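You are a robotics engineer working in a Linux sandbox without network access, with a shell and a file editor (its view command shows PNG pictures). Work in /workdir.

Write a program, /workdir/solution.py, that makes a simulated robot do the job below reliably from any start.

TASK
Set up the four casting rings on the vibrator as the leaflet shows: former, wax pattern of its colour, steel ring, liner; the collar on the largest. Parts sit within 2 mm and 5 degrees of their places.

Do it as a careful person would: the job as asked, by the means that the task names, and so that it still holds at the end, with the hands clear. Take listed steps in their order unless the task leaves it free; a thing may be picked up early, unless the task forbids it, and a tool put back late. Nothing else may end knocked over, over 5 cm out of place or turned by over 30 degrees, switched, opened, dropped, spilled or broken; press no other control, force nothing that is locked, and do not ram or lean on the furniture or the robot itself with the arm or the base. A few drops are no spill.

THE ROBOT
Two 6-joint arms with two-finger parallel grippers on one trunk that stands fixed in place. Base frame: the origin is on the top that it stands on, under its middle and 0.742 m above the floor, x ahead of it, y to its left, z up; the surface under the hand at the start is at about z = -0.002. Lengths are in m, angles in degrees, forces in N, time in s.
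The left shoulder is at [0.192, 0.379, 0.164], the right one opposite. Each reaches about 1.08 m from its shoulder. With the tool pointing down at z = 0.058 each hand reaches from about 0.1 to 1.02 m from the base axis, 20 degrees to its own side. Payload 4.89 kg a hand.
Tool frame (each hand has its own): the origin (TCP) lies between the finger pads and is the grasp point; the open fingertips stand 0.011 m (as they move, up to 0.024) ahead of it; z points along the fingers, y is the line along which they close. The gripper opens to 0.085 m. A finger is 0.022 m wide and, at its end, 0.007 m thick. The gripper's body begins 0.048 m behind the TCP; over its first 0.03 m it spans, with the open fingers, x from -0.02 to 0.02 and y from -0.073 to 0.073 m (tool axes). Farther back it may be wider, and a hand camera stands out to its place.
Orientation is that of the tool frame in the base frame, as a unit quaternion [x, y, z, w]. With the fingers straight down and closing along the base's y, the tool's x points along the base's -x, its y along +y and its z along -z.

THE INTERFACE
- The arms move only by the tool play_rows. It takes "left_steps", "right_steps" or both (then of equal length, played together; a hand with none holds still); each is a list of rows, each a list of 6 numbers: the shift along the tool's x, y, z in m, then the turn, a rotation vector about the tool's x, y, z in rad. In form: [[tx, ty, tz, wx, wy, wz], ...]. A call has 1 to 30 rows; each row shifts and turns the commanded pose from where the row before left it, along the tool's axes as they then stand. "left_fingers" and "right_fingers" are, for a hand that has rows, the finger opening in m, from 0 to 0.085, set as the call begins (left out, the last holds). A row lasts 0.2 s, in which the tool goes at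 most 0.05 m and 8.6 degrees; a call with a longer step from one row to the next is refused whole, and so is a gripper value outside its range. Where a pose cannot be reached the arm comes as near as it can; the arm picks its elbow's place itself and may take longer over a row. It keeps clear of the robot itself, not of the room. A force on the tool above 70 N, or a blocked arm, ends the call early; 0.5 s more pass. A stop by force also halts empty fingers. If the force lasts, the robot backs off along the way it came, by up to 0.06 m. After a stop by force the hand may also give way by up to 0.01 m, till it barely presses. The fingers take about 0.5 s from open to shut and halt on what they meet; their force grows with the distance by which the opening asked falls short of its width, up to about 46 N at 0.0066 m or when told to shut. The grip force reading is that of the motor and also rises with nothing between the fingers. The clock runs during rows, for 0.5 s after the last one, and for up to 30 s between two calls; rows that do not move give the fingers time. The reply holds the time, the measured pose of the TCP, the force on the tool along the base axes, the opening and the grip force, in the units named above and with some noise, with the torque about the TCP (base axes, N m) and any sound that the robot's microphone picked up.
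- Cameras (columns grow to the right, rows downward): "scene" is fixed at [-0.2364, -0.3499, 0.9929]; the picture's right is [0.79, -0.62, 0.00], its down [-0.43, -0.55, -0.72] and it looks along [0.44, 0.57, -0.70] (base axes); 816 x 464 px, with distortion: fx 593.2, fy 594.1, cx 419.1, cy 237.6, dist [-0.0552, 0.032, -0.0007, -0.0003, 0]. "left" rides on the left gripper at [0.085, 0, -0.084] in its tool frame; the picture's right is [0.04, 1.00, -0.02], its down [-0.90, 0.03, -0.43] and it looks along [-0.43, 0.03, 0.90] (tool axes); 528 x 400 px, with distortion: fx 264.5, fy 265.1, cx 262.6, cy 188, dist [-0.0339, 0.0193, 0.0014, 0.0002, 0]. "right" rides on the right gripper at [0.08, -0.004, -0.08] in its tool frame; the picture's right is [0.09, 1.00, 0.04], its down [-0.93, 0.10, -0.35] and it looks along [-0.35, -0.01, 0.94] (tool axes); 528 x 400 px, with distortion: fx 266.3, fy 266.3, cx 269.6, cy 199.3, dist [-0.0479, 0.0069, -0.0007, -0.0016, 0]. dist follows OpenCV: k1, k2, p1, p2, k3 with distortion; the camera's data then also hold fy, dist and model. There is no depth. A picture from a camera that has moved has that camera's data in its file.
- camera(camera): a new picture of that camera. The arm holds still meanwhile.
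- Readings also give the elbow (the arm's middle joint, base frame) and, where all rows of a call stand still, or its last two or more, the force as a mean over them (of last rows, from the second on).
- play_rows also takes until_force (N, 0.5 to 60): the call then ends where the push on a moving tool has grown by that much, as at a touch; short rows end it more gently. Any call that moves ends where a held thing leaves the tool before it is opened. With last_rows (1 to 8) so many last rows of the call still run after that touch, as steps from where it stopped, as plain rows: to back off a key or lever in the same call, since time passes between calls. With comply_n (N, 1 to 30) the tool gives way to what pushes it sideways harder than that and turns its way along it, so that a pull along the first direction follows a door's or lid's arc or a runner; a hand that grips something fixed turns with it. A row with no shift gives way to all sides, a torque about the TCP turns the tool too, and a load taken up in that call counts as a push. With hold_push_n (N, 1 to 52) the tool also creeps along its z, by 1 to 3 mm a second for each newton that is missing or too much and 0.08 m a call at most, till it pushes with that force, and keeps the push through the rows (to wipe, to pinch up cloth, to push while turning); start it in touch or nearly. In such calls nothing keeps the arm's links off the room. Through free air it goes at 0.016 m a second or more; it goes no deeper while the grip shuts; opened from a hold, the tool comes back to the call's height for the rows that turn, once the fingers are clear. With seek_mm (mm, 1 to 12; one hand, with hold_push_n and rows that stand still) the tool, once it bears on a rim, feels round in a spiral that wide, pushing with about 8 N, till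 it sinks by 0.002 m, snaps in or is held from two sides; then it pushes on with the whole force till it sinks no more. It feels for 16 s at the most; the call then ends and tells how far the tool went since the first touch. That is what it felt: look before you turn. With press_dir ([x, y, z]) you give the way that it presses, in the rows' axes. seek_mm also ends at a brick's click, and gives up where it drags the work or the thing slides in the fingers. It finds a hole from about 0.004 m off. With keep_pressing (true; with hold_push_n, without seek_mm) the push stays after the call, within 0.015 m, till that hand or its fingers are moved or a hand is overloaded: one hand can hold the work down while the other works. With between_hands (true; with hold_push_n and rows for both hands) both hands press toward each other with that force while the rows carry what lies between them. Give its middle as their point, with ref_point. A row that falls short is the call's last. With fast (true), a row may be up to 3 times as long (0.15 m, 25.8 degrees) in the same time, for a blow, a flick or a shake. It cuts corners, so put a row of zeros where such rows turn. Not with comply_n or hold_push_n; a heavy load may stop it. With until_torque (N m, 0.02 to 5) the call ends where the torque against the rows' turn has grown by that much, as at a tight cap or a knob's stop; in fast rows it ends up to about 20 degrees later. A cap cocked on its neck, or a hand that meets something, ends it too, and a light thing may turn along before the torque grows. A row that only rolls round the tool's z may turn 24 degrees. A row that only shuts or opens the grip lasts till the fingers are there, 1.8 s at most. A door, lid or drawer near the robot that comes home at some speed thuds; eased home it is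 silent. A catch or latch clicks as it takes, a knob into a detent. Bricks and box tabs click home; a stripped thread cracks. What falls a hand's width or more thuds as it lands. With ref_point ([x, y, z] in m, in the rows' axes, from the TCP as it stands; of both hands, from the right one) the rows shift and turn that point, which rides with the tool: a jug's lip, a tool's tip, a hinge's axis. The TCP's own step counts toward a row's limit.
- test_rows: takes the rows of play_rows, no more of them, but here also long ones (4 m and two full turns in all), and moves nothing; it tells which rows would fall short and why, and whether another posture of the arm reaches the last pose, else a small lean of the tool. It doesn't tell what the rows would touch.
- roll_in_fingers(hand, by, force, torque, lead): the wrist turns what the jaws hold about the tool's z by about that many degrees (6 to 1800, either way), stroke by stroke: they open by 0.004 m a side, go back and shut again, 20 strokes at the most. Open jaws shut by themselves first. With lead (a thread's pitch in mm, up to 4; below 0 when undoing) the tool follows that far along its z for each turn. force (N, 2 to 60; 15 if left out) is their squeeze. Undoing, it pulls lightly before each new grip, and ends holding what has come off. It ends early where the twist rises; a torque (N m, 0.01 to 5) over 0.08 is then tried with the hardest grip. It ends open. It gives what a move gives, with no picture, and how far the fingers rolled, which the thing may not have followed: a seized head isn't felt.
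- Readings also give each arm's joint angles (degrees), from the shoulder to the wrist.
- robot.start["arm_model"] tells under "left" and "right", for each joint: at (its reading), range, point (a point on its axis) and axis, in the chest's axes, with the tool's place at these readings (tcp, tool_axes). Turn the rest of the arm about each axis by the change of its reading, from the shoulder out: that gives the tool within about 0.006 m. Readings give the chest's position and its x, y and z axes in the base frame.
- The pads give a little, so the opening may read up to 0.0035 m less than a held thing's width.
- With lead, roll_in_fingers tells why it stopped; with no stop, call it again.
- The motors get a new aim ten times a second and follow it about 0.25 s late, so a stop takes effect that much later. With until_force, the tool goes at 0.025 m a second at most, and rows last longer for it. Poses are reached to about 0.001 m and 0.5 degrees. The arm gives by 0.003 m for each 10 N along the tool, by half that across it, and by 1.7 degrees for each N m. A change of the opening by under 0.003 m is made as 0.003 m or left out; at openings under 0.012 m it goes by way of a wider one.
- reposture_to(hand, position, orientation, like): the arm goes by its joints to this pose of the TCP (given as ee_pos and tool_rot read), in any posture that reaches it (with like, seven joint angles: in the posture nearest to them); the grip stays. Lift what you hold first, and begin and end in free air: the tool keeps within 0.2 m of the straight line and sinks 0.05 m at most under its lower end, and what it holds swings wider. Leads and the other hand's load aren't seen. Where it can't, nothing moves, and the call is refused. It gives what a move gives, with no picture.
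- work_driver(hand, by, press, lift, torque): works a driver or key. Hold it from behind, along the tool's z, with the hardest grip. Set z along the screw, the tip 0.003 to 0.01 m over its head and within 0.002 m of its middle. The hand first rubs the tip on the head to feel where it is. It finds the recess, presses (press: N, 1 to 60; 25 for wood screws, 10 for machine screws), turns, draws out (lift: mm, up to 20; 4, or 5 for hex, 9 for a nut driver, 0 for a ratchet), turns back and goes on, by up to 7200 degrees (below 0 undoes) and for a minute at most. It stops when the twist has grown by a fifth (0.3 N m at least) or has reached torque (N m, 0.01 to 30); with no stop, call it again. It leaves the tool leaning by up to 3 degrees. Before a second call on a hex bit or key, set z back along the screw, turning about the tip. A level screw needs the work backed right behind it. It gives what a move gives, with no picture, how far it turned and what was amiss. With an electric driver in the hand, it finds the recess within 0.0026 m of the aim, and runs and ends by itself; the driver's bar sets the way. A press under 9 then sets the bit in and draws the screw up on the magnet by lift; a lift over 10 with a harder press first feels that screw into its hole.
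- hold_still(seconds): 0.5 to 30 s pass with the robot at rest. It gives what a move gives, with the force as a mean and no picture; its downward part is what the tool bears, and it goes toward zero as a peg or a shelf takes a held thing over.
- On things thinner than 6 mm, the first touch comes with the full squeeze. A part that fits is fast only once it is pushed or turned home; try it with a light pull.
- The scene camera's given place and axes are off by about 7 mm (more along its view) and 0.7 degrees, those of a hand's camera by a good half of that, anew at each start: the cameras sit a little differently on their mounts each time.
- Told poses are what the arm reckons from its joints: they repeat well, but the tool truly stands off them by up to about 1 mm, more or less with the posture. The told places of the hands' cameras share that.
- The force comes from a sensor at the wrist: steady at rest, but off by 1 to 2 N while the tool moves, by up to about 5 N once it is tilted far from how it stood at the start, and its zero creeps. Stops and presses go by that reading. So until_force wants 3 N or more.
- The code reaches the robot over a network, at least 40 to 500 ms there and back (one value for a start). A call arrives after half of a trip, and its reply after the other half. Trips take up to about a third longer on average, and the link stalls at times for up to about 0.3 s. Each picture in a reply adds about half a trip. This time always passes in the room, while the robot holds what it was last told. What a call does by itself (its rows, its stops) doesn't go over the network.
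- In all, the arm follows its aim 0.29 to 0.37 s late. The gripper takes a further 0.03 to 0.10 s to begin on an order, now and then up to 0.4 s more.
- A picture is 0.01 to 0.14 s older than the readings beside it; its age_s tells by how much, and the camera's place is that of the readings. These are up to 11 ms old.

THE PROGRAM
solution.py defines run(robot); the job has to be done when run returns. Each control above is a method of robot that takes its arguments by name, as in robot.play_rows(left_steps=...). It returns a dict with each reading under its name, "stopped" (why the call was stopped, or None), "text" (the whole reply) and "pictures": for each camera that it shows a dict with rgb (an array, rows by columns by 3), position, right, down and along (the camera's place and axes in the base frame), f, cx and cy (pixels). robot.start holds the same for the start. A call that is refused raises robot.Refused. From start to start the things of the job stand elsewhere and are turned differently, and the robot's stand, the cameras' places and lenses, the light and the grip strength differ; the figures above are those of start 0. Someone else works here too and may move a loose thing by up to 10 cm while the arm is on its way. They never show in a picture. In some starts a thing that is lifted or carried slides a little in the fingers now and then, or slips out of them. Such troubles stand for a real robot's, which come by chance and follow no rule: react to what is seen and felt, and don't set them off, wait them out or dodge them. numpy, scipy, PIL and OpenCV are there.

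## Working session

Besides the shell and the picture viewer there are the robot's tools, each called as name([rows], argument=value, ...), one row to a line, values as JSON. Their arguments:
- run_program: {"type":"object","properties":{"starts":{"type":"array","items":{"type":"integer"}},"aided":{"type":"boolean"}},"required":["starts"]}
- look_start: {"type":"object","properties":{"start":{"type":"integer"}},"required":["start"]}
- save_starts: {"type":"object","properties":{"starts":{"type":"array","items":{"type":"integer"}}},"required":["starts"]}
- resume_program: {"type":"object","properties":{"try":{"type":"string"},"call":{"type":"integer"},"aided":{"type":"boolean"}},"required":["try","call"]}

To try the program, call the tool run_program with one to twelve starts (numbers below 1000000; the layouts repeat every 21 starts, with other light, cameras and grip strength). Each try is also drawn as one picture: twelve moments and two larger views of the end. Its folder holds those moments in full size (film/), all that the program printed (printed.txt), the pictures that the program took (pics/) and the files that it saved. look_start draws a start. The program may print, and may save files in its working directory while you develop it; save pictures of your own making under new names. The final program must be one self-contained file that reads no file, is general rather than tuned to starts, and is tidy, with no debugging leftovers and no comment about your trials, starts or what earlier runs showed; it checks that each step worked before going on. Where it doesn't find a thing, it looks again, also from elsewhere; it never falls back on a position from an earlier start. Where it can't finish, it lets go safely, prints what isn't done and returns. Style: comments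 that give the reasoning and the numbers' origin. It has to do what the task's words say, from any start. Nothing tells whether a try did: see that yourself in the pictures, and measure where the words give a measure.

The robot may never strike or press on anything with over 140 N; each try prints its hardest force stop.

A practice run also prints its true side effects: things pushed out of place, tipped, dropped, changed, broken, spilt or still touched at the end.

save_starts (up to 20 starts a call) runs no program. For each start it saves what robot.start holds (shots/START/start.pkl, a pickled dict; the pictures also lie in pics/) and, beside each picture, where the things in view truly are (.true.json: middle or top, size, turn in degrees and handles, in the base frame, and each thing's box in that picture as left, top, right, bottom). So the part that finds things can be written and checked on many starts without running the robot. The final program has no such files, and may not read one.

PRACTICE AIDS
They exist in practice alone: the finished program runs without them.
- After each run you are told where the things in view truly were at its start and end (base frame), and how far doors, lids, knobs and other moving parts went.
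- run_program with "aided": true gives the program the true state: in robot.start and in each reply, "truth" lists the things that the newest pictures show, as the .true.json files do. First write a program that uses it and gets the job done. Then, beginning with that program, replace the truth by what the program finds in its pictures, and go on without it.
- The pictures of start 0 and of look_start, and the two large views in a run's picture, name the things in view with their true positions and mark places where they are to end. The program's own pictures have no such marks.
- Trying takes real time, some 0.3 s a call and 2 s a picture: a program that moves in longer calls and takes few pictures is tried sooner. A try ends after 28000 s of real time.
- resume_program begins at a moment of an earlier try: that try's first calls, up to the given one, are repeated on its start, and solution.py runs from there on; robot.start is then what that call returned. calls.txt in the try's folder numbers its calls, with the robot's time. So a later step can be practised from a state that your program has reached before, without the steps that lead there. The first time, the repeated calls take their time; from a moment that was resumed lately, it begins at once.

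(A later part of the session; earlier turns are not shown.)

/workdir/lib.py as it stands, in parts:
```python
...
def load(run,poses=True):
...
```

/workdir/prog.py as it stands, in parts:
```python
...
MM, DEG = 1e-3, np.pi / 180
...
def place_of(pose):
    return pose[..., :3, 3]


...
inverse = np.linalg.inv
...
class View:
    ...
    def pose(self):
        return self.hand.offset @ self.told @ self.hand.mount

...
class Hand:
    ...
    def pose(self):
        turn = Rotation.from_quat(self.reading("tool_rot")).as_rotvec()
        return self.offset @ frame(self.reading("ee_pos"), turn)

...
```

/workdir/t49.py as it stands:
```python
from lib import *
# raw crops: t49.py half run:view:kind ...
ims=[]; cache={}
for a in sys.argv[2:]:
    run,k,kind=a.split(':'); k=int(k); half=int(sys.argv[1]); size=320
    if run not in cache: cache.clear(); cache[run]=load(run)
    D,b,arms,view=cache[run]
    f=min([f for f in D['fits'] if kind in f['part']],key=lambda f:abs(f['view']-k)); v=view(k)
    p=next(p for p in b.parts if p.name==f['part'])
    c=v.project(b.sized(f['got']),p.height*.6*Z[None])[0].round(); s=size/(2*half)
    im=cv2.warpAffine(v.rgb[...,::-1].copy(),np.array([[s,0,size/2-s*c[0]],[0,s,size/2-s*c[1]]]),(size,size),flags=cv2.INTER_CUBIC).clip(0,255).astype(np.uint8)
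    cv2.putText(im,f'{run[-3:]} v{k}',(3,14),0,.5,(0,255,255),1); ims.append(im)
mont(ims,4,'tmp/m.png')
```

run_program(starts=[110,111,112,113,114,115,116,117], aided=true)

```text
start 110: the program ran to its end; ended at 1898 s after 1411 calls; force stops 0; side effects: none; picture: runs/024_start110/film.png
truly, at the start (base frame, m): red rubber former middle [0.401, 0.376, 0.002], turned -97.0 degrees; red wax pattern middle [0.324, 0.451, 0.021], turned -97.0 degrees; large casting ring middle [0.456, 0.129, 0.02], turned -113.0 degrees; large ring liner middle [0.294, 0.054, 0.019], turned -91.0 degrees; blue rubber former middle [0.172, 0.386, 0.002], turned -105.0 degrees; blue wax pattern middle [0.405, 0.439, 0.021], turned -97.0 degrees; medium casting ring middle [0.3, 0.122, 0.019], turned -102.0 degrees; medium ring liner middle [0.368, 0.022, 0.017], turned -79.0 degrees; green rubber former middle [0.494, 0.359, 0.002], turned -93.0 degrees; green wax pattern middle [0.283, 0.456, 0.021], turned -97.0 degrees; small casting ring middle [0.136, 0.216, 0.017], turned -121.0 degrees; small ring liner middle [0.45, 0.059, 0.016], turned -84.0 degrees; yellow rubber former middle [0.257, 0.383, 0.002], turned -85.0 degrees; yellow wax pattern middle [0.365, 0.446, 0.021], turned -97.0 degrees; mini casting ring middle [0.444, 0.219, 0.016], turned -86.0 degrees; mini ring liner middle [0.176, 0.141, 0.014], turned -61.0 degrees
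truly, at the end (base frame, m): red rubber former middle [0.376, 0.286, 0.062], turned -98.0 degrees; red wax pattern middle [0.376, 0.286, 0.079], turned -97.0 degrees; large casting ring middle [0.376, 0.285, 0.086], turned -113.0 degrees; large ring liner middle [0.376, 0.285, 0.084], turned -93.0 degrees; blue rubber former middle [0.366, 0.201, 0.062], turned -134.0 degrees; blue wax pattern middle [0.366, 0.199, 0.079], turned -97.0 degrees; medium casting ring middle [0.3, 0.122, 0.019], turned -102.0 degrees; medium ring liner middle [0.368, 0.022, 0.017], turned -79.0 degrees; green rubber former middle [0.295, 0.296, 0.062], turned -91.0 degrees; green wax pattern middle [0.295, 0.296, 0.079], turned -95.0 degrees; small casting ring middle [0.136, 0.216, 0.017], turned -121.0 degrees; small ring liner middle [0.45, 0.059, 0.016], turned -84.0 degrees; yellow rubber former middle [0.284, 0.211, 0.062], turned -106.0 degrees; yellow wax pattern middle [0.283, 0.211, 0.079], turned 158.0 degrees; mini casting ring middle [0.444, 0.219, 0.016], turned -86.0 degrees; mini ring liner middle [0.176, 0.141, 0.014], turned -61.0 degrees

start 111: the program ran to its end; ended at 1710 s after 1103 calls; force stops 0; side effects: none; picture: runs/024_start111/film.png
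truly, at the start (base frame, m): red rubber former middle [0.407, 0.493, 0.004], turned -93.0 degrees; red wax pattern middle [0.325, 0.562, 0.022], turned -93.0 degrees; large casting ring middle [0.492, 0.316, 0.021], turned -97.0 degrees; blue rubber former middle [0.209, 0.443, 0.004], turned -81.0 degrees; blue wax pattern middle [0.405, 0.557, 0.022], turned -93.0 degrees; medium casting ring middle [0.349, 0.223, 0.02], turned -84.0 degrees; green rubber former middle [0.482, 0.396, 0.004], turned -96.0 degrees; green wax pattern middle [0.286, 0.564, 0.022], turned -93.0 degrees; small ring liner middle [0.486, 0.195, 0.017], turned -66.0 degrees; yellow rubber former middle [0.341, 0.482, 0.004], turned -92.0 degrees; yellow wax pattern middle [0.365, 0.56, 0.022], turned -93.0 degrees; mini casting ring middle [0.426, 0.209, 0.017], turned -93.0 degrees; mini ring liner middle [0.198, 0.153, 0.015], turned -83.0 degrees; orange overflow collar middle [0.479, 0.504, 0.005], turned 164.0 degrees; sectioned model leaflet middle [0.634, -0.178, 0.123], turned -93.0 degrees
truly, at the end (base frame, m): red rubber former middle [0.388, 0.4, 0.062], turned -92.0 degrees; red wax pattern middle [0.388, 0.4, 0.079], turned -93.0 degrees; large casting ring middle [0.388, 0.401, 0.085], turned -96.0 degrees; large ring liner middle [0.388, 0.401, 0.084], turned -67.0 degrees; blue rubber former middle [0.383, 0.317, 0.062], turned -78.0 degrees; blue wax pattern middle [0.383, 0.316, 0.079], turned -93.0 degrees; green rubber former middle [0.307, 0.405, 0.062], turned -93.0 degrees; green wax pattern middle [0.307, 0.405, 0.079], turned -92.0 degrees; small casting ring middle [0.153, 0.347, 0.018], turned -95.0 degrees; small ring liner middle [0.486, 0.195,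 0.017], turned -66.0 degrees; yellow rubber former middle [0.304, 0.322, 0.062], turned -101.0 degrees; mini casting ring middle [0.426, 0.209, 0.017], turned -93.0 degrees; orange overflow collar middle [0.388, 0.4, 0.115], turned 109.0 degrees; sectioned model leaflet middle [0.634, -0.178, 0.123], turned -93.0 degrees; porcelain crown middle [0.376, -0.059, -0.001], turned -93.0 degrees; porcelain crown middle [0.378, -0.014, -0.001], turned -93.0 degrees

start 112: the program ran to its end; ended at 1557 s after 1004 calls; force stops 0; side effects: none; picture: runs/024_start112/film.png
truly, at the start (base frame, m): red rubber former middle [0.482, 0.408, 0.009], turned -93.0 degrees; red wax pattern middle [0.333, 0.565, 0.027], turned -94.0 degrees; large casting ring middle [0.477, 0.219, 0.026], turned -104.0 degrees; large ring liner middle [0.306, 0.161, 0.025], turned -114.0 degrees; blue rubber former middle [0.205, 0.455, 0.009], turned -114.0 degrees; blue wax pattern middle [0.412, 0.559, 0.027], turned -94.0 degrees; medium casting ring middle [0.223, 0.35, 0.025], turned -87.0 degrees; medium ring liner middle [0.36, 0.227, 0.023], turned -77.0 degrees; green rubber former middle [0.437, 0.488, 0.009], turned -108.0 degrees; green wax pattern middle [0.294, 0.568, 0.027], turned -94.0 degrees; small casting ring middle [0.238, 0.251, 0.023], turned -98.0 degrees; small ring liner middle [0.463, 0.156, 0.022], turned -107.0 degrees; yellow rubber former middle [0.352, 0.503, 0.009], turned -112.0 degrees; yellow wax pattern middle [0.373, 0.563, 0.027], turned -94.0 degrees; mini casting ring middle [0.468, 0.307, 0.022], turned -88.0 degrees; mini ring liner middle [0.235, 0.151, 0.02], turned -78.0 degrees
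truly, at the end (base frame, m): red rubber former middle [0.392, 0.403, 0.066], turned -93.0 degrees; red wax pattern middle [0.392, 0.403, 0.083], turned -94.0 degrees; large casting ring middle [0.392, 0.403, 0.089], turned -105.0 degrees; large ring liner middle [0.392, 0.403, 0.088], turned -114.0 degrees; blue rubber former middle [0.229, 0.401, 0.009], turned 158.0 degrees; blue wax pattern middle [0.412, 0.559, 0.027], turned -94.0 degrees; medium casting ring middle [0.223, 0.35, 0.025], turned -87.0 degrees; medium ring liner middle [0.36, 0.227, 0.023], turned -77.0 degrees; green rubber former middle [0.314, 0.408, 0.066], turned -110.0 degrees; small casting ring middle [0.238, 0.251, 0.023], turned -98.0 degrees; small ring liner middle [0.463, 0.156, 0.022], turned -107.0 degrees; yellow rubber former middle [0.308, 0.325, 0.066], turned -111.0 degrees; yellow wax pattern middle [0.308, 0.325, 0.083], turned -94.0 degrees; mini casting ring middle [0.468, 0.307, 0.022], turned -88.0 degrees; mini ring liner middle [0.235, 0.151, 0.02], turned -78.0 degrees; orange overflow collar middle [0.392, 0.404, 0.119], turned -17.0 degrees

start 113: the program ran to its end; ended at 1501 s after 891 calls; force stops 0; side effects: wj pattern medium was dropped, not set down; picture: runs/024_start113/film.png
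truly, at the start (base frame, m): red rubber former middle [0.408, 0.465, 0.004], turned -97.0 degrees; red wax pattern middle [0.33, 0.539, 0.023], turned -97.0 degrees; large casting ring middle [0.449, 0.194, 0.023], turned -97.0 degrees; large ring liner middle [0.275, 0.208, 0.021], turned -96.0 degrees; blue rubber former middle [0.202, 0.495, 0.004], turned -82.0 degrees; blue wax pattern middle [0.414, 0.528, 0.023], turned -97.0 degrees; medium casting ring middle [0.2, 0.294, 0.021], turned -82.0 degrees; medium ring liner middle [0.34, 0.131, 0.019], turned -120.0 degrees; green rubber former middle [0.483, 0.407, 0.004], turned -85.0 degrees; green wax pattern middle [0.289, 0.544, 0.023], turned -97.0 degrees; small casting ring middle [0.179, 0.227, 0.019], turned -105.0 degrees; small ring liner middle [0.459, 0.127, 0.018], turned -96.0 degrees; yellow rubber former middle [0.338, 0.464, 0.004], turned -102.0 degrees; yellow wax pattern middle [0.372, 0.534, 0.023], turned -97.0 degrees; mini casting ring middle [0.357, 0.195, 0.018], turned -123.0 degrees; mini ring liner middle [0.161, 0.14, 0.016], turned -128.0 degrees
truly, at the end (base frame, m): red rubber former middle [0.386, 0.376, 0.065], turned -96.0 degrees; large casting ring middle [0.386, 0.376, 0.09], turned -96.0 degrees; blue rubber former middle [0.376, 0.288, 0.065], turned -82.0 degrees; medium casting ring middle [0.2, 0.294, 0.021], turned -82.0 degrees; medium ring liner middle [0.34, 0.131, 0.019], turned -120.0 degrees; green rubber former middle [0.301, 0.386, 0.065], turned -85.0 degrees; green wax pattern middle [0.301, 0.385, 0.083], turned -95.0 degrees; small casting ring middle [0.179, 0.227, 0.019], turned -105.0 degrees; small ring liner middle [0.459, 0.127, 0.018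], turned -96.0 degrees; yellow rubber former middle [0.292, 0.298, 0.065], turned -136.0 degrees; yellow wax pattern middle [0.292, 0.298, 0.083], turned -96.0 degrees; mini casting ring middle [0.357, 0.195, 0.018], turned -123.0 degrees; mini ring liner middle [0.161, 0.14, 0.016], turned -128.0 degrees; orange overflow collar middle [0.387, 0.376, 0.121], turned -136.0 degrees; sectioned model leaflet middle [0.59, -0.221, 0.13], turned -97.0 degrees; porcelain crown middle [0.34, -0.084, -0.002], turned -97.0 degrees

start 114: the program ran to its end; ended at 1664 s after 1121 calls; force stops 0; side effects: none; picture: runs/024_start114/film.png
truly, at the start (base frame, m): red rubber former middle [0.442, 0.473, 0.005], turned -98.0 degrees; red wax pattern middle [0.366, 0.549, 0.023], turned -98.0 degrees; large casting ring middle [0.492, 0.236, 0.023], turned -95.0 degrees; large ring liner middle [0.334, 0.141, 0.021], turned -93.0 degrees; blue rubber former middle [0.222, 0.503, 0.005], turned -82.0 degrees; blue wax pattern middle [0.447, 0.536, 0.023], turned -98.0 degrees; medium casting ring middle [0.336, 0.22, 0.021], turned -98.0 degrees; medium ring liner middle [0.406, 0.138, 0.02], turned -78.0 degrees; green rubber former middle [0.518, 0.428, 0.005], turned -70.0 degrees; green wax pattern middle [0.325, 0.555, 0.023], turned -98.0 degrees; small casting ring middle [0.229, 0.287, 0.02], turned -119.0 degrees; small ring liner middle [0.477, 0.098, 0.018], turned -105.0 degrees; yellow rubber former middle [0.238, 0.422, 0.005], turned -64.0 degrees; yellow wax pattern middle [0.406, 0.544, 0.023], turned -98.0 degrees; mini casting ring middle [0.419, 0.212, 0.018], turned -88.0 degrees; mini ring liner middle [0.21, 0.194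, 0.017], turned -133.0 degrees
truly, at the end (base frame, m): red rubber former middle [0.415, 0.385, 0.064], turned -90.0 degrees; red wax pattern middle [0.415, 0.385, 0.082], turned -98.0 degrees; large casting ring middle [0.415, 0.384, 0.088], turned -94.0 degrees; large ring liner middle [0.415, 0.384, 0.087], turned -94.0 degrees; blue rubber former middle [0.403, 0.299, 0.064], turned -97.0 degrees; blue wax pattern middle [0.403, 0.297, 0.082], turned -96.0 degrees; medium casting ring middle [0.336, 0.22, 0.021], turned -98.0 degrees; medium ring liner middle [0.406, 0.138, 0.02], turned -78.0 degrees; green rubber former middle [0.334, 0.395, 0.064], turned -68.0 degrees; green wax pattern middle [0.334, 0.396, 0.082], turned -96.0 degrees; small casting ring middle [0.229, 0.287, 0.02], turned -119.0 degrees; small ring liner middle [0.477, 0.098, 0.018], turned -105.0 degrees; yellow rubber former middle [0.322, 0.311, 0.064], turned -68.0 degrees; yellow wax pattern middle [0.322, 0.311, 0.082], turned -98.0 degrees; mini casting ring middle [0.419, 0.212, 0.018], turned -88.0 degrees; mini ring liner middle [0.21, 0.194, 0.017], turned -133.0 degrees

start 115: the program ran to its end; ended at 2214 s after 1125 calls; force stops 0; side effects: none; picture: runs/024_start115/film.png
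truly, at the start (base frame, m): red rubber former middle [0.512, 0.394, 0.006], turned -73.0 degrees; red wax pattern middle [0.364, 0.552, 0.023], turned -98.0 degrees; large casting ring middle [0.487, 0.25, 0.022], turned -89.0 degrees; large ring liner middle [0.338, 0.132, 0.021], turned -105.0 degrees; blue rubber former middle [0.225, 0.496, 0.006], turned -119.0 degrees; blue wax pattern middle [0.438, 0.54, 0.023], turned -98.0 degrees; medium casting ring middle [0.347, 0.23, 0.021], turned -126.0 degrees; medium ring liner middle [0.424, 0.16, 0.019], turned -87.0 degrees; green rubber former middle [0.518, 0.465, 0.006], turned -98.0 degrees; green wax pattern middle [0.328, 0.556, 0.023], turned -98.0 degrees; small casting ring middle [0.188, 0.252, 0.019], turned -87.0 degrees; small ring liner middle [0.499, 0.137, 0.018], turned -135.0 degrees; yellow rubber former middle [0.228, 0.39, 0.006], turned -66.0 degrees; yellow wax pattern middle [0.401, 0.547, 0.023], turned -98.0 degrees; mini casting ring middle [0.473, 0.331, 0.018], turned -119.0 degrees; mini ring liner middle [0.177, 0.163, 0.017], turned -62.0 degrees
truly, at the end (base frame, m): red rubber former middle [0.408, 0.384, 0.06], turned -84.0 degrees; red wax pattern middle [0.408, 0.384, 0.076], turned -97.0 degrees; large casting ring middle [0.408, 0.383, 0.082], turned -84.0 degrees; large ring liner middle [0.409, 0.383, 0.08], turned -105.0 degrees; blue rubber former middle [0.398, 0.306, 0.06], turned -117.0 degrees; blue wax pattern middle [0.4, 0.307, 0.076], turned 20.0 degrees; medium casting ring middle [0.347, 0.23, 0.021], turned -126.0 degrees; medium ring liner middle [0.424, 0.16, 0.019], turned -87.0 degrees; green rubber former middle [0.334, 0.393, 0.06], turned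 -98.0 degrees; green wax pattern middle [0.335, 0.393, 0.076], turned -98.0 degrees; small casting ring middle [0.188, 0.252, 0.019], turned -87.0 degrees; small ring liner middle [0.499, 0.137, 0.018], turned -135.0 degrees; yellow rubber former middle [0.324, 0.316, 0.06], turned -68.0 degrees; yellow wax pattern middle [0.324, 0.316, 0.076], turned -97.0 degrees; mini casting ring middle [0.473, 0.331, 0.018], turned -119.0 degrees; mini ring liner middle [0.177, 0.163, 0.017], turned -62.0 degrees

start 116: the program ran to its end; ended at 1725 s after 1139 calls; force stops 0; side effects: none; picture: runs/024_start116/film.png
truly, at the start (base frame, m): red rubber former middle [0.394, 0.522, 0.008], turned -92.0 degrees; red wax pattern middle [0.311, 0.591, 0.027], turned -92.0 degrees; large casting ring middle [0.458, 0.308, 0.026], turned -77.0 degrees; large ring liner middle [0.323, 0.174, 0.025], turned -99.0 degrees; blue rubber former middle [0.199, 0.468, 0.008], turned -80.0 degrees; blue wax pattern middle [0.393, 0.586, 0.027], turned -92.0 degrees; medium casting ring middle [0.32, 0.258, 0.025], turned -98.0 degrees; medium ring liner middle [0.399, 0.196, 0.023], turned -99.0 degrees; green rubber former middle [0.461, 0.432, 0.008], turned -88.0 degrees; green wax pattern middle [0.271, 0.593, 0.027], turned -92.0 degrees; small casting ring middle [0.186, 0.367, 0.023], turned -117.0 degrees; small ring liner middle [0.443, 0.127, 0.022], turned -114.0 degrees; yellow rubber former middle [0.293, 0.537, 0.008], turned -89.0 degrees; yellow wax pattern middle [0.352, 0.589, 0.027], turned -92.0 degrees; mini casting ring middle [0.388, 0.258, 0.022], turned -101.0 degrees; mini ring liner middle [0.234, 0.256, 0.02], turned -70.0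 degrees
truly, at the end (base frame, m): red rubber former middle [0.376, 0.431, 0.068], turned -93.0 degrees; red wax pattern middle [0.376, 0.431, 0.085], turned -92.0 degrees; large casting ring middle [0.377, 0.431, 0.092], turned -76.0 degrees; large ring liner middle [0.377, 0.431, 0.09], turned -99.0 degrees; blue rubber former middle [0.372, 0.345, 0.068], turned -115.0 degrees; blue wax pattern middle [0.428, 0.402, 0.007], turned -81.0 degrees; medium casting ring middle [0.32, 0.258, 0.025], turned -98.0 degrees; medium ring liner middle [0.399, 0.196, 0.023], turned -99.0 degrees; green rubber former middle [0.294, 0.435, 0.068], turned 13.0 degrees; green wax pattern middle [0.295, 0.435, 0.085], turned -90.0 degrees; small casting ring middle [0.186, 0.367, 0.023], turned -117.0 degrees; small ring liner middle [0.443, 0.127, 0.022], turned -114.0 degrees; yellow rubber former middle [0.291, 0.348, 0.068], turned -89.0 degrees; yellow wax pattern middle [0.306, 0.441, 0.075], turned -168.0 degrees; mini ring liner middle [0.234, 0.256, 0.02], turned -70.0 degrees; orange overflow collar middle [0.376, 0.431, 0.122], turned -173.0 degrees

start 117: the program ran to its end; ended at 1382 s after 1017 calls; force stops 0; side effects: none; picture: runs/024_start117/film.png
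truly, at the start (base frame, m): red rubber former middle [0.397, 0.49, 0.007], turned -93.0 degrees; red wax pattern middle [0.317, 0.56, 0.024], turned -93.0 degrees; large casting ring middle [0.477, 0.253, 0.023], turned -95.0 degrees; large ring liner middle [0.228, 0.226, 0.022], turned -67.0 degrees; blue rubber former middle [0.214, 0.464, 0.007], turned -130.0 degrees; blue wax pattern middle [0.393, 0.554, 0.024], turned -93.0 degrees; medium casting ring middle [0.302, 0.237, 0.022], turned -104.0 degrees; medium ring liner middle [0.359, 0.149, 0.02], turned -75.0 degrees; green rubber former middle [0.474, 0.472, 0.007], turned -88.0 degrees; green wax pattern middle [0.279, 0.562, 0.024], turned -93.0 degrees; small casting ring middle [0.162, 0.327, 0.02], turned -78.0 degrees; small ring liner middle [0.424, 0.136, 0.019], turned -78.0 degrees; yellow rubber former middle [0.312, 0.502, 0.007], turned -80.0 degrees; yellow wax pattern middle [0.355, 0.557, 0.024], turned -93.0 degrees; mini casting ring middle [0.443, 0.327, 0.019], turned -108.0 degrees; mini ring liner middle [0.163, 0.223, 0.018], turned -112.0 degrees
truly, at the end (base frame, m): red rubber former middle [0.375, 0.396, 0.062], turned -100.0 degrees; red wax pattern middle [0.375, 0.396, 0.078], turned -94.0 degrees; large casting ring middle [0.375, 0.396, 0.084], turned -93.0 degrees; large ring liner middle [0.375, 0.396, 0.083], turned -68.0 degrees; blue rubber former middle [0.37, 0.317, 0.062], turned -161.0 degrees; blue wax pattern middle [0.369, 0.315, 0.078], turned -93.0 degrees; medium casting ring middle [0.302, 0.237, 0.022], turned -104.0 degrees; medium ring liner middle [0.359, 0.149, 0.02], turned -75.0 degrees; green rubber former middle [0.298, 0.401, 0.062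], turned -88.0 degrees; green wax pattern middle [0.298, 0.4, 0.078], turned -93.0 degrees; small casting ring middle [0.162, 0.327, 0.02], turned -78.0 degrees; small ring liner middle [0.424, 0.136, 0.019], turned -78.0 degrees; yellow rubber former middle [0.294, 0.321, 0.062], turned -79.0 degrees; yellow wax pattern middle [0.294, 0.32, 0.078], turned -93.0 degrees; mini casting ring middle [0.443, 0.327, 0.019], turned -108.0 degrees; mini ring liner middle [0.163, 0.223, 0.018], turned -112.0 degrees
```

```bash
cd /workdir && cat > dig.py <<'E'
import sys,re,glob
# one line per part that had trouble
for d in sorted(glob.glob(f'runs/{sys.argv[1]}_start*')):
    rows={};cur=None;tail=[]
    for l in open(d+'/out.txt'):
        l=l.rstrip()
        if m:=re.match(r'== \w+ (\w+ \w+) (\w)\w+ w (\d+)\S+ tilt (\S+) pinch \S+ lean (\S+)',l):
            cur=l.split()[1][:3]+' '+m[1].split()[1]; rows.setdefault(cur,[]).append('P' if m[5]=='0->0' else f'P({m[2]}{m[3]} t{m[4]} {m[5]})')
        elif 'PRACTICE' in l: rows[cur].append('DROP')
        elif m:=re.match(r'  SEARCH#(\d+) (\w+) \w+ (\w+) (\w+) placed (\w+) (\[.*?\]|False) (\S+)',l):
            rows.setdefault(m[2][:3]+' '+m[3],[]).append(f'S{m[1]}:'+('home' if m[5]=='True' else 'NONE' if m[4]=='False' else re.sub(r'[. ]+',',',m[6][1:-2].strip())+'/'+m[7]))
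        elif m:=re.match(r'The (\w+) \w+ (\w+): (.*)\.',l): rows.setdefault(m[1][:3]+' '+m[2],[]).append('"'+m[3].replace('it slipped out of the fingers','slip').replace('it is not where it was seen','moved').replace('neither hand can get at it','NOPLAN').replace('it does not sit right','askew')[:40]+'"')
        elif 'insert False' in l: rows[cur].append('x')
        elif re.match(r'(Not|All|Back|Look|Draw|Trace|real|The)|.*missing \[\'|.*lost: \[\'',l): tail.append(l[:150] if len(sys.argv)<3 or not l.startswith('Not') else re.sub(r'(mini|small|medium) \w+ (ring|liner),? ?','',l))
    print('##',d.split('start')[1],' | '.join(tail).replace('All four casting rings are set up.','ALL OK'))
    for k,v in rows.items():
        if v!=['P']: print('  ',k,' '.join(v).replace('P DROP "slip"','D')[:420])
E
python dig.py 024 d
```

```text
## 110 Not in place: . | real 1581 cpu 278 calls 1411 views 225
   min former D S0:183,329,0/0 P
   sma former P DROP "it slid in the fingers as it was lifted" S1:494,338,0/0 P
   lar former D S2:395,362,0/0 P
   min pattern D S3:342,404,-2/94 P(r8 t65 94->0)
   sma pattern D S4:338,314,69/0 P
   med pattern D S5:398,383,-1/82 P(l20 t45 82->0)
   lar pattern D S6:294,421,8/180 P(l26 t145 180->120) S7:190,35,0/72 P(l21 t45 72->0)
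   lar collar P(l7 t135 180->90) S8:137,80,4/0 P
## 111 Not in place: . | real 1364 cpu 201 calls 1103 views 197
   min former P "it slid in the fingers as it was lifted" S0:343,482,2/0 P "slip" S1:345,482,2/0 D S2:339,480,2/0 P
   sma former D S3:350,378,63/10 P(l45 t8 10->0)
   med former P "it slid in the fingers as it was lifted" S4:209,444,2/0 P
   min pattern D S5:349,455,10/0 P
   med pattern P DROP "it slid in the fingers as it was lifted" S6:404,558,22/0 P
   lar pattern D S7:324,562,22/0 P
   lar collar P(l7 t135 180->90) S8:164,264,6/0 P
## 112 Not in place: medium blue former, small green pattern, medium blue pattern, . | real 1280 cpu 235 calls 1004 views 183
   sma former D S0:392,431,69/0 P
   med former D S1:229,401,11/178 "NOPLAN"
   lar former D S2:481,409,7/0 P
   sma pattern D S3:268,413,-1/23 "NOPLAN"
   lar pattern D S4:395,458,7/74 P(l20 t45 74->0)
   lar collar P(l7 t135 180->90) S5:201,493,11/0 P
## 113 Not in place: medium blue pattern, . | real 1255 cpu 206 calls 891 views 158
   min former D S0:343,458,2/0 P
   min pattern D S1:374,535,23/0 P
   sma pattern D S2:292,507,11/0 P
   med pattern D S3:436,304,0/81 "NOPLAN"
   lar pattern D S4:428,409,72/0 P
   lar collar P(l7 t135 180->90) S5:206,474,6/0 P
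## 114 Not in place: . | real 1359 cpu 229 calls 1121 views 193
   min former D S0:247,406,3/0 P
   med former D S1:240,455,3/0 P
   lar former D S2:399,332,76/18 P(l59 t0 18->0)
   min pattern P DROP "it slid in the fingers as it was lifted" S3:406,544,24/0 P
   sma pattern D S4:303,436,71/0 P
   med pattern D S5:472,412,2/81 P(l32 t90 81->90) S6:235,562,2/82 P(l20 t45 82->0)
   lar pattern D S7:396,511,11/0 P
   lar collar P(l7 t135 180->90) S8:238,545,6/0 P
## 115 Not in place: . | real 1717 cpu 242 calls 1125 views 199
   min former D S0:228,390,4/0 P
   sma former P DROP "it slid in the fingers as it was lifted" S1:517,465,4/0 P
   lar former D S2:502,416,4/0 P
   min pattern D S3:401,546,23/0 P
   sma pattern D S4:320,504,12/0 P
   med pattern D S5:466,515,3/82 P(l29 t90 82->90) S6:252,183,3/82 P(l18 t45 82->0)
   lar pattern D S7:364,551,23/0 P
   lar ring P x x
   lar collar P(l7 t135 180->90) S8:259,547,7/0 P
## 116 Not in place: mini yellow pattern, medium blue pattern, . | real 1494 cpu 297 calls 1139 views 216
   sma former D S0:464,432,6/0 P "slip" S1:478,436,6/0 P
   min pattern D S2:305,442,75/100 "NOPLAN"
   sma pattern D S3:348,467,74/0 P
   med pattern D S4:428,403,5/91 "NOPLAN"
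   lar pattern D S5:311,591,27/0 P
   lar collar P(l7 t135 180->90) S6:183,146,10/0 P
## 117 Not in place: . | real 1263 cpu 170 calls 1017 views 168
   lar former D S0:399,472,4/0 P
   min pattern P DROP "it slid in the fingers as it was lifted" S1:355,557,24/0 P
   sma pattern D S2:279,477,13/0 P
   lar pattern D S3:317,559,24/0 P
   lar ring P x x x x x x x x "it does not go in" S4:476,254,24/0 P
   lar collar P(l7 t135 180->90) S5:179,541,8/0 P
```

```bash
cd /workdir && export OMP_NUM_THREADS=1; for s in 115 117; do grep -A22 "== large steel ring" runs/024_start$s/out.txt | grep -v test_rows | head -21 | cut -c1-125; done; grep -A9 "== mini yellow former" runs/024_start111/out.txt | grep -v "see " | head -14 | cut -c1-125; cat t11.py
```

```text
== large steel ring left w 46.0 tilt 0 pinch 0 lean 0->0 yaw -23->-23 call 928 t 1798.5
  see  v166 ring m 0.94 [-0.2  0.1  0. ][ 0.  0. -0.] T[ 0.6  0.9 -0.2] tilt 0 yaw 1.0
  see  v167 ring m 0.91 [0.1 0.3 0. ][ 0.  0. -0.] T[ 0.5  0.7 -0.2] tilt 0 yaw 1.0
  see  v167 ring m 0.90 [-0.  -0.2  0. ][ 0.  0. -0.] T[ 0.5  0.8 -0.2] tilt 0 yaw 1.0
  close under 2.50 read 0.4 F 15.3
  held v168 ring m 0.95 [-0.4 -0.  -0. ][-0.1 -0.2 -0. ] T[ 0.9  0.5 -0.2] tilt 0 yaw 1.0
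  see  v168 former m 0.99 [0.2 0.2 0. ][ 0.  0. -0.] T[-0.3  0.8 -0. ] tilt 2 yaw 4.0
  insert False #0 height 8.5 mouth 8.5 stops [('row 4 ', 0.1187)]
  held v169 ring m 0.93 [-0.5  0.  -0.1][-0.  -0.6 -0. ] T[ 0.7  0.3 -0.4] tilt 0 yaw 5.0
  see  v169 former m 0.99 [ 0.1 -0.1  0. ][ 0.  0. -0.] T[-0.4  0.8 -1. ] tilt 1 yaw 4.0
  insert False #1 height 8.4 mouth 8.5 stops [('row 4 ', 0.1186)]
  held v170 ring m 0.94 [ 0.1 -0.4  0. ][ 0.7 -0.2  0. ] T[ 0.5  0.9 -0.2] tilt 1 yaw 6.0
  see  v170 former m 0.98 [0.3 0.  0. ][ 0.  0. -0.] T[ 0.3  0.8 -0. ] tilt 0 yaw 5.0
  held v171 ring m 0.95 [-0.2  0.4 -0. ][ 0.1 -0.3 -0. ] T[ 0.2 -0.3  0.2] tilt 0 yaw 6.0
  insert True #2 height 0.6 mouth 8.5 stops [('row 6 ', 0.1109)]
  see  v173 ring m 0.93 [-0.  -0.2  0.7][ 0.1 -0.1 -0. ] T[ 0.3 -0.   0.1] tilt 0 yaw 6.0
== large white liner left w 42.1 tilt 0 pinch 0 lean 0->0 yaw 52->52 call 981 t 1891.4
  see  v174 liner m 0.94 [ 0.  -0.1  0. ][ 0.  0. -0.] T[ 0.3  0.4 -0.2] tilt 0 yaw -15.0
  see  v175 liner m 0.91 [0. 0. 0.][ 0.  0. -0.] T[ 0.3  0.4 -0.2] tilt 0 yaw -15.0
  see  v175 liner m 0.92 [-0. -0.  0.][ 0.  0. -0.] T[ 0.3  0.4 -0.2] tilt 0 yaw -15.0
  close under 2.00 read 0.3 F 17.9
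== large steel ring left w 47.5 tilt 0 pinch 0 lean 0->0 yaw -3->-3 call 681 t 885.6
  see  v118 ring m 0.93 [-0.  -0.2  0. ][ 0.  0. -0.] T[ 0.2 -0.4  0.6] tilt 0 yaw -5.0
  see  v119 ring m 0.92 [ 0.4 -0.1  0. ][ 0.  0. -0.] T[-0.2 -0.3  0.6] tilt 0 yaw -5.0
  see  v119 ring m 0.85 [-0.2  0.1  0. ][ 0.  0. -0.] T[ 0.  -0.3  0.6] tilt 0 yaw -5.0
  close under 2.50 read 0.1 F 16.1
  held v120 ring m 0.93 [ 0.4 -0.1  0.1][-0.1 -0.1 -0. ] T[-0.7  0.   0.6] tilt 0 yaw -5.0
  see  v120 former m 0.97 [ 0.1 -0.2 -0. ][ 0.  0. -0.] T[ 0.   0.3 -1. ] tilt 0 yaw -10.0
  insert False #0 height 8.6 mouth 8.7 stops [('row 4 ', 0.1221)]
  held v121 ring m 0.88 [-0.4  0.3  0. ][ 0.   0.7 -0. ] T[-0.9 -0.2 -0.1] tilt 1 yaw -5.0
  see  v121 former m 0.97 [-0.1  0.1 -0. ][ 0.  0. -0.] T[ 0.2  0.2 -1. ] tilt 0 yaw -10.0
  insert False #1 height 8.3 mouth 8.7 stops [('row 4 ', 0.1218)]
  held v122 ring m 0.87 [-0.  -0.1  0. ][ 0.   0.6 -0. ] T[-0.5  0.1 -0.4] tilt 1 yaw -5.0
  see  v122 former m 0.96 [-0.1  0.1 -0. ][ 0.  0. -0.] T[ 0.3  0.  -1. ] tilt 0 yaw -10.0
  insert False #2 height 8.5 mouth 8.7 stops [('row 4 ', 0.122)]
  held v123 ring m 0.88 [-0.1 -0.   0. ][-0.1  0.2 -0. ] T[ 0.2 -0.   0.2] tilt 0 yaw -5.0
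  see  v123 former m 0.94 [-0.  -0.1 -0. ][ 0.  0. -0.] T[ 0.3  0.1 -1. ] tilt 0 yaw -10.0
  insert False #3 height 8.5 mouth 8.7 stops [('row 4 ', 0.1219)]
  held v124 ring m 0.90 [ 0.  -0.1  0. ][-0.   0.1 -0. ] T[-0.6  0.2  0.1] tilt 1 yaw -5.0
  see  v124 former m 0.95 [ 0.3 -0.2 -0. ][ 0.  0. -0.] T[ 0.   0.3 -1. ] tilt 0 yaw -10.0
  insert False #4 height 8.6 mouth 8.7 stops [('row 3 ', 0.122)]
  held v125 ring m 0.92 [ 0.1 -0.   0.1][-0.1  0.2 -0. ] T[-0.9  0.2 -0.4] tilt 1 yaw -5.0
== mini yellow former left w 39.0 tilt 0 pinch 0 lean 0->0 yaw 72->72 call 100 t 169.2
  close under 6.00 read -4.2 F 6.4
  held v24 former m 0.13 [0.2 0.4 0. ][-0.1  0.   0. ] T[ 2.5 -0.4 -8.3] tilt 0 yaw -3.0
  held v24 former m 0.59 [-0.  -0.2 -7.7][-0.2  3.5 -0.1] T[ 2.   0.2 -0.6] tilt 0 yaw -3.0
  held v24 former m 0.33 [-2.5 -0.2  0.5][-1.2 22.2  0. ] T[ 3.1  3.6 -9.7] tilt 0 yaw -3.0
The mini yellow former: it slid in the fingers as it was lifted.
  measure#0 v30 m 0.93 [343. 482.   2.] lean 0
--
== mini yellow former left w 39.0 tilt 0 pinch 0 lean 0->0 yaw -108->-108 call 161 t 260.8
  close under 6.00 read -4.2 F 12.9
  held v36 former m 0.05 [-0.   0.3 -0. ][-0. -0. -0.] T[ 2.5  0.7 -9.5] tilt 0 yaw -3.0
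  held v36 former m 0.43 [ -0.    0.1 -10.9][ 0.3 -0.9  0.3] T[2.7 0.6 1.4] tilt 0 yaw -3.0
  held v36 former m 0.53 [-1.2  0.5 -9.7][-0.8 -0.7  0.2] T[ 2.  -0.4  0.2] tilt 0 yaw -3.0
The mini yellow former: it slipped out of the fingers.
from lib import *
def trace(run,a,b):
    D=pickle.load(open(f'runs/{run}/log.pkl','rb')); last=None
    for i,(n,kw,o) in enumerate(D['calls'][:b]):
        if n!='play_rows': 
            if i>=a and n=='camera': print(i,n)
            continue
        h='left' if 'left_steps' in kw else 'right'
        if i>=a:
            R=Rotation.from_quat(last[h+'_tool_rot']).as_matrix(); rows=np.array(kw[h+'_steps']); c=R@rows[:,:3].sum(0)*1000
            print(i,len(rows),'cmd',c.round(2),'got',((np.array(o[h+'_ee_pos'])-last[h+'_ee_pos'])*1000).round(1),'dt',round(o['time']-last['time'],1),'F',o[h+'_force'],'w',o[h+'_grip_width'],o[h+'_grasp_force'],kw.get(h+'_fingers') and round(kw[h+'_fingers'],4),(o['stopped'] or '')[11:50])
        last=o
if __name__=='__main__': trace(sys.argv[1],int(sys.argv[2]),int(sys.argv[3]))
```

```bash
cd /workdir && export OMP_NUM_THREADS=1; for f in runs/019*/out.txt runs/02*/out.txt; do awk -v f=${f:5:12} '/^==/{p=$2" "$4; w=$7} /insert True/{n[$3]++; if($3!="#0") print f,p,w,$3}' $f; done | tr '\n' ';'; echo; python t11.py 024_start117 696 722 | cut -c1-150; python t49.py 70 024_start117:120:former 024_start117:121:former 024_start117:126:former 024_start115:168:former
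```

```text
019_start25/ small liner 31.0 #1;019_start31/ medium former 48.0 #7;019_start32/ mini pattern 11.2 #1;020_start39/ medium former 48.8 #1;020_start45/ large former 59.4 #1;023_start102 large ring 46.8 #3;023_start102 medium former 48.8 #6;023_start102 medium former 48.8 #6;023_start105 large ring 52.8 #6;023_start106 small liner 35.2 #1;024_start115 large ring 46.0 #2;
696 camera
698 7 cmd [-44.7    7.68   0.13] got [-44.8   7.5   0. ] dt 2.4 F [0.8, -0.2, -0.7] w 0.0476 16.7 None 
699 9 cmd [  0.14   0.04 -43.07] got [  0.3   0.1 -42.1] dt 2.4 F [0.5, -0.1, -0.5] w 0.0476 16.8 None 
700 7 cmd [  0.01  -0.01 -12.69] got [-0.6 -0.1 -3.4] dt 1.4 F [1.2, -0.4, 0.5] w 0.0476 16.3 None row 4 (left hand): the force on the too
701 6 cmd [-0.  0. 15.] got [ 0.4  0.  14.9] dt 1.8 F [0.3, 0.0, -1.1] w 0.0476 16.7 None 
703 8 cmd [45.33 -7.99 31.02] got [44.5 -7.9 31.2] dt 2.6 F [0.8, -0.3, -0.5] w 0.0476 16.5 None 
704 1 cmd [ 0. -0.  0.] got [0.  0.  0.1] dt 0.8 F [0.4, 0.0, -0.6] w 0.0476 16.1 None 
705 camera
707 7 cmd [-44.66   7.99   0.13] got [-44.3   8.4  -0.3] dt 2.3 F [1.0, 0.0, -0.9] w 0.0476 16.3 None 
708 9 cmd [ -0.14  -0.26 -43.27] got [  0.3  -0.6 -43. ] dt 2.5 F [0.2, 0.0, -0.7] w 0.0476 16.3 None 
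709 7 cmd [ -0.02  -0.01 -12.19] got [-0.2  0.1 -3.2] dt 1.4 F [0.7, 0.4, 0.7] w 0.0476 16.1 None row 4 (left hand): the force on the too
710 6 cmd [-0.  0. 15.] got [-0.4 -0.5 14.7] dt 1.8 F [0.7, 0.3, -1.0] w 0.0476 17.2 None 
712 8 cmd [43.69 -7.54 31.35] got [44.1 -7.3 32.2] dt 2.4 F [0.6, 0.2, -0.3] w 0.0476 16.3 None 
713 1 cmd [-0. -0. -0.] got [-0.1  0.  -0.1] dt 0.8 F [0.4, 0.1, -0.3] w 0.0476 16.6 None 
714 camera
716 7 cmd [-44.01   7.99  -0.3 ] got [-43.9   7.8  -0.6] dt 2.3 F [0.8, 0.2, -0.7] w 0.0476 16.6 None 
717 9 cmd [  0.06  -0.55 -43.3 ] got [ -0.2  -0.7 -43.3] dt 2.5 F [0.2, 0.1, -0.6] w 0.0476 16.3 None 
718 6 cmd [  0.01  -0.02 -11.94] got [-0.1  0.2 -2.7] dt 1.3 F [0.7, 0.1, 1.3] w 0.0476 16.4 None row 4 (left hand): the force on the too
719 6 cmd [-0.  0. 15.] got [ 0.2 -0.1 15.1] dt 1.9 F [0.8, 0.2, -0.6] w 0.0476 16.2 None 
721 8 cmd [42.82 -7.01 30.98] got [42.3 -7.1 30.7] dt 2.3 F [0.5, 0.2, -0.4] w 0.0476 16.2 None 
```

View /workdir/tmp/m.png

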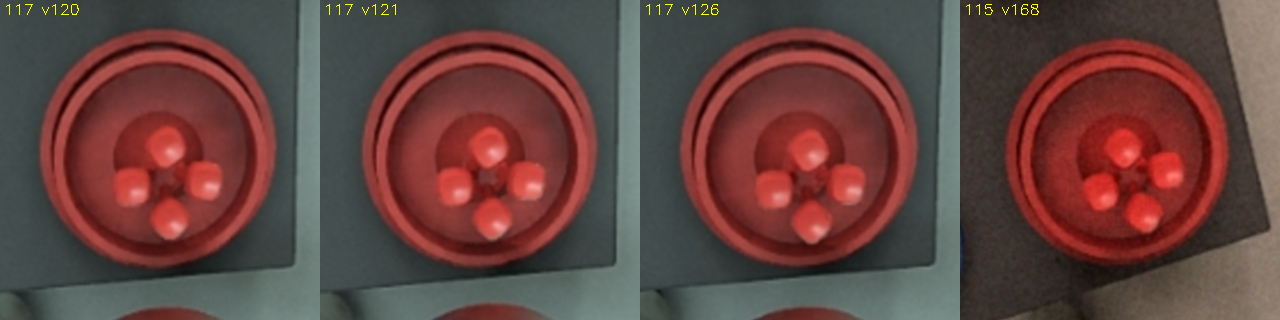

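```bash
cd /workdir && export OMP_NUM_THREADS=1; diff src_020/b_kit.py src/b_kit.py | grep -A3 -B1 "mouth(part))"; cat > t56.py <<'E'
from lib import *
import gc
for run in sys.argv[1:]:
    D,b,arms,view=load(run); H={h.name:h for h in arms.hands}; print('##',run,round(b.scale,3))
    ring=next(p for p in b.parts if p.name=='large steel ring')
    held=[f for f in D['fits'] if f['part']==ring.name and f['pivot'] is not None]
    for f in {f['view']:f for f in held}.values():
        s=[g for g in D['fits'] if g['view']==f['view'] and g['part']=='large red former']
        if not s: continue
        i,h,_,last=D['shots'][f['view']]; H[h].link.readings=last; grip=inverse(H[h].pose)@f['got']
        for n,k,o in D['calls'][i:]:
            if k.get('until_force')==4: break
        H[h].link.readings=o; P=H[h].pose@grip; T={t['name']:t for t in o.get('truth',[])}
        a,c=T.get('large casting ring'),T.get('red rubber former')
        print(f['view'],'off',((place_of(P)-place_of(s[-1]['got']))*1e3).round(1),'lean',(P[:2,2]/DEG).round(1),'F',o[h+'_force'],'M',o[h+'_wrist_torque'],a and c and (((np.array(a['centre'])-c['centre'])*1e3).round()[:2],a['size'],c['size']))
    del D; gc.collect()
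E
python t56.py 024_start117 024_start115 023_start102 024_start114 024_start110
```

```text
186c193
<         return (pattern if part.kind == "ring" else self.mouth(part)) + 15 * MM
---
>         return (pattern if part.kind == "ring" else self.mouth(part)) + 19 * MM
201,205c208,214
<     def fence_off_leaflet(self):
<         """Keep out of the walls, and of a slab that leans back from just behind the farthest part."""
## 024_start117 0.95
120 off [-0.2 -0.3 13.9] lean [-0.2  0.1] F [1.2, -0.4, 0.5] M [0.02, 0.06, 0.02] (array([-1.,  0.]), [0.048, 0.048, 0.052], [0.056, 0.056, 0.018])
121 off [-0.  -0.1 13.6] lean [0.2 0.1] F [0.7, 0.4, 0.7] M [-0.07, -0.01, 0.04] (array([ 0., -1.]), [0.048, 0.048, 0.052], [0.056, 0.056, 0.018])
122 off [-0.1 -0.9 13.9] lean [-0.1  0.2] F [0.7, 0.1, 1.3] M [0.01, 0.1, 0.01] (array([-1., -1.]), [0.048, 0.048, 0.052], [0.056, 0.056, 0.018])
123 off [ 0.9  1.6 13.8] lean [-0.2 -0.4] F [0.8, 0.2, 0.7] M [-0.01, 0.08, 0.0] (array([0., 1.]), [0.048, 0.048, 0.052], [0.056, 0.056, 0.018])
124 off [-0.2 -0.5 13.9] lean [-0.2  0.1] F [0.6, 0.1, 0.8] M [-0.05, 0.07, 0.02] (array([-1., -1.]), [0.048, 0.048, 0.052], [0.056, 0.056, 0.018])
125 off [ 0.7 -1.  13.9] lean [0.1 0.2] F [0.1, 0.0, 1.0] M [-0.04, 0.02, 0.0] (array([ 0., -1.]), [0.048, 0.048, 0.052], [0.056, 0.056, 0.018])
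126 off [-0.3  1.3 13.9] lean [-0.1 -0.1] F [0.3, -0.1, 1.1] M [0.0, 0.05, 0.01] (array([-1.,  1.]), [0.048, 0.048, 0.052], [0.056, 0.056, 0.018])
127 off [-0.1 -1.6 14.2] lean [ 0.2 -0.1] F [0.1, 0.3, 1.0] M [-0.07, 0.01, 0.02] (array([-1., -2.]), [0.048, 0.048, 0.052], [0.056, 0.056, 0.018])
139 off [0.3 0.2 5.9] lean [-0.2 -0.1] F [0.8, 0.2, 1.1] M [-0.03, 0.11, 0.01] (array([0., 0.]), [0.048, 0.048, 0.052], [0.056, 0.056, 0.018])
## 024_start115 0.92
168 off [ 0.2 -0.1 13.7] lean [-0.2  0.1] F [-0.4, 0.0, 0.9] M [0.03, 0.0, -0.02] (array([ 1., -1.]), [0.046, 0.046, 0.05], [0.054, 0.054, 0.018])
169 off [-0.   0.5 13.5] lean [ 0.  -0.2] F [0.3, -0.4, -0.2] M [0.08, 0.04, -0.02] (array([0., 0.]), [0.046, 0.046, 0.05], [0.054, 0.054, 0.018])
170 off [ 0.  -0.3  5.9] lean [ 0.  -0.1] F [0.1, -0.1, 1.0] M [0.06, 0.05, -0.03] (array([ 0., -1.]), [0.046, 0.046, 0.05], [0.054, 0.054, 0.018])
## 023_start102 0.936
276 off [-0.  -0.6 13.6] lean [-0.2  0.1] F [0.9, 2.6, -0.8] M [-0.36, 0.01, 0.03] (array([0., 0.]), [0.047, 0.047, 0.051], [0.055, 0.055, 0.018])
277 off [ 0.1  0.6 14. ] lean [-0.2 -0.4] F [0.5, 2.1, 0.1] M [-0.31, 0.05, 0.01] (array([0., 1.]), [0.047, 0.047, 0.051], [0.055, 0.055, 0.018])
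278 off [ 0.2 -0.5 13.5] lean [-0.1  0.2] F [1.6, 2.9, -0.9] M [-0.4, 0.09, 0.03] (array([0., 0.]), [0.047, 0.047, 0.051], [0.055, 0.055, 0.018])
279 off [0.1 0.2 5.9] lean [-0.1  0.1] F [0.5, 2.6, 0.1] M [-0.35, 0.09, 0.03] (array([0., 0.]), [0.047, 0.047, 0.051], [0.055, 0.055, 0.018])
## 024_start114 1.016
164 off [ 0.2 -0.2  6. ] lean [-0.2  0. ] F [-0.5, 0.4, 1.2] M [-0.1, -0.03, 0.02] (array([ 0., -1.]), [0.051, 0.051, 0.055], [0.06, 0.06, 0.019])
## 024_start110 1.022
196 off [ 0.  -0.2  6.3] lean [-0.1  0.2] F [0.5, 0.0, 2.7] M [-0.05, 0.07, -0.04] (array([ 0., -1.]), [0.051, 0.051, 0.055], [0.06, 0.06, 0.02])
```

```bash
cd /workdir && for f in runs/01[6-9]*/out.txt runs/02*/out.txt; do awk -v f=${f:5:3} '/^==/{p=$2" "$4; w=$7; h=substr($5,1,1)} /insert/{if(p=="large ring" && $3=="#0") {n=gsub(/row/,"row"); print w,f,h,substr($2,1,1),n,$5}}' $f; done | sort -n | tr '\n' '|'; echo; for k in medium small mini; do for f in runs/01[6-9]*/out.txt runs/02*/out.txt; do awk -v k=$k '/^==/{p=$2" "$4; w=$7} /insert/{if(p==k" ring" && $3=="#0") {n=gsub(/row/,"row"); print k,substr($2,1,1),n}}' $f; done; done | sort | uniq -c | tr '\n' '|'
```

```text
46.0 019 l T 1 0.4|46.0 024 l F 1 8.5|46.1 019 l T 1 1.1|46.1 020 l T 0 0.4|46.7 018 l F 1 8.6|46.8 020 l T 1 0.4|46.8 023 l F 1 8.3|47.0 019 l T 1 0.3|47.5 020 l T 0 0.1|47.5 024 l F 1 8.6|47.5 024 l T 1 0.4|47.6 017 l T 1 0.3|47.7 018 l T 0 0.3|47.7 023 l T 0 0.6|47.8 020 l T 1 0.0|48.0 020 l F 1 8.6|48.0 020 l T 0 0.2|48.0 023 l T 0 0.1|48.1 017 l T 0 0.4|48.1 018 l T 1 0.7|48.1 020 l T 1 0.3|49.1 020 l T 0 -0.1|49.1 022 l T 1 0.1|49.1 024 l T 1 0.2|49.2 018 l T 1 0.3|49.6 019 l T 1 0.5|49.6 024 l T 1 0.1|49.8 023 l T 1 0.3|49.9 018 l T 0 -0.0|50.0 019 l T 1 0.4|50.0 020 l T 1 0.5|50.7 019 l T 1 0.1|50.7 020 l T 1 0.1|50.8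 018 l T 1 0.3|50.8 019 l T 1 0.4|50.8 020 l T 1 0.4|50.8 020 l T 1 0.4|50.8 023 l T 1 0.3|50.8 023 l T 1 1.0|50.8 024 l T 0 0.3|50.9 017 l T 0 0.2|50.9 018 l T 1 0.1|50.9 020 l T 0 0.6|51.0 019 l T 1 0.5|51.0 024 l T 1 0.3|51.1 019 l T 1 0.4|51.1 024 l T 0 0.6|51.2 023 l T 0 0.2|52.3 019 l T 0 0.1|52.4 024 l T 1 0.2|52.8 023 l T 1 0.5|52.9 019 l T 0 0.5|53.3 023 l T 1 0.3|53.6 019 l T 1 0.3|
```

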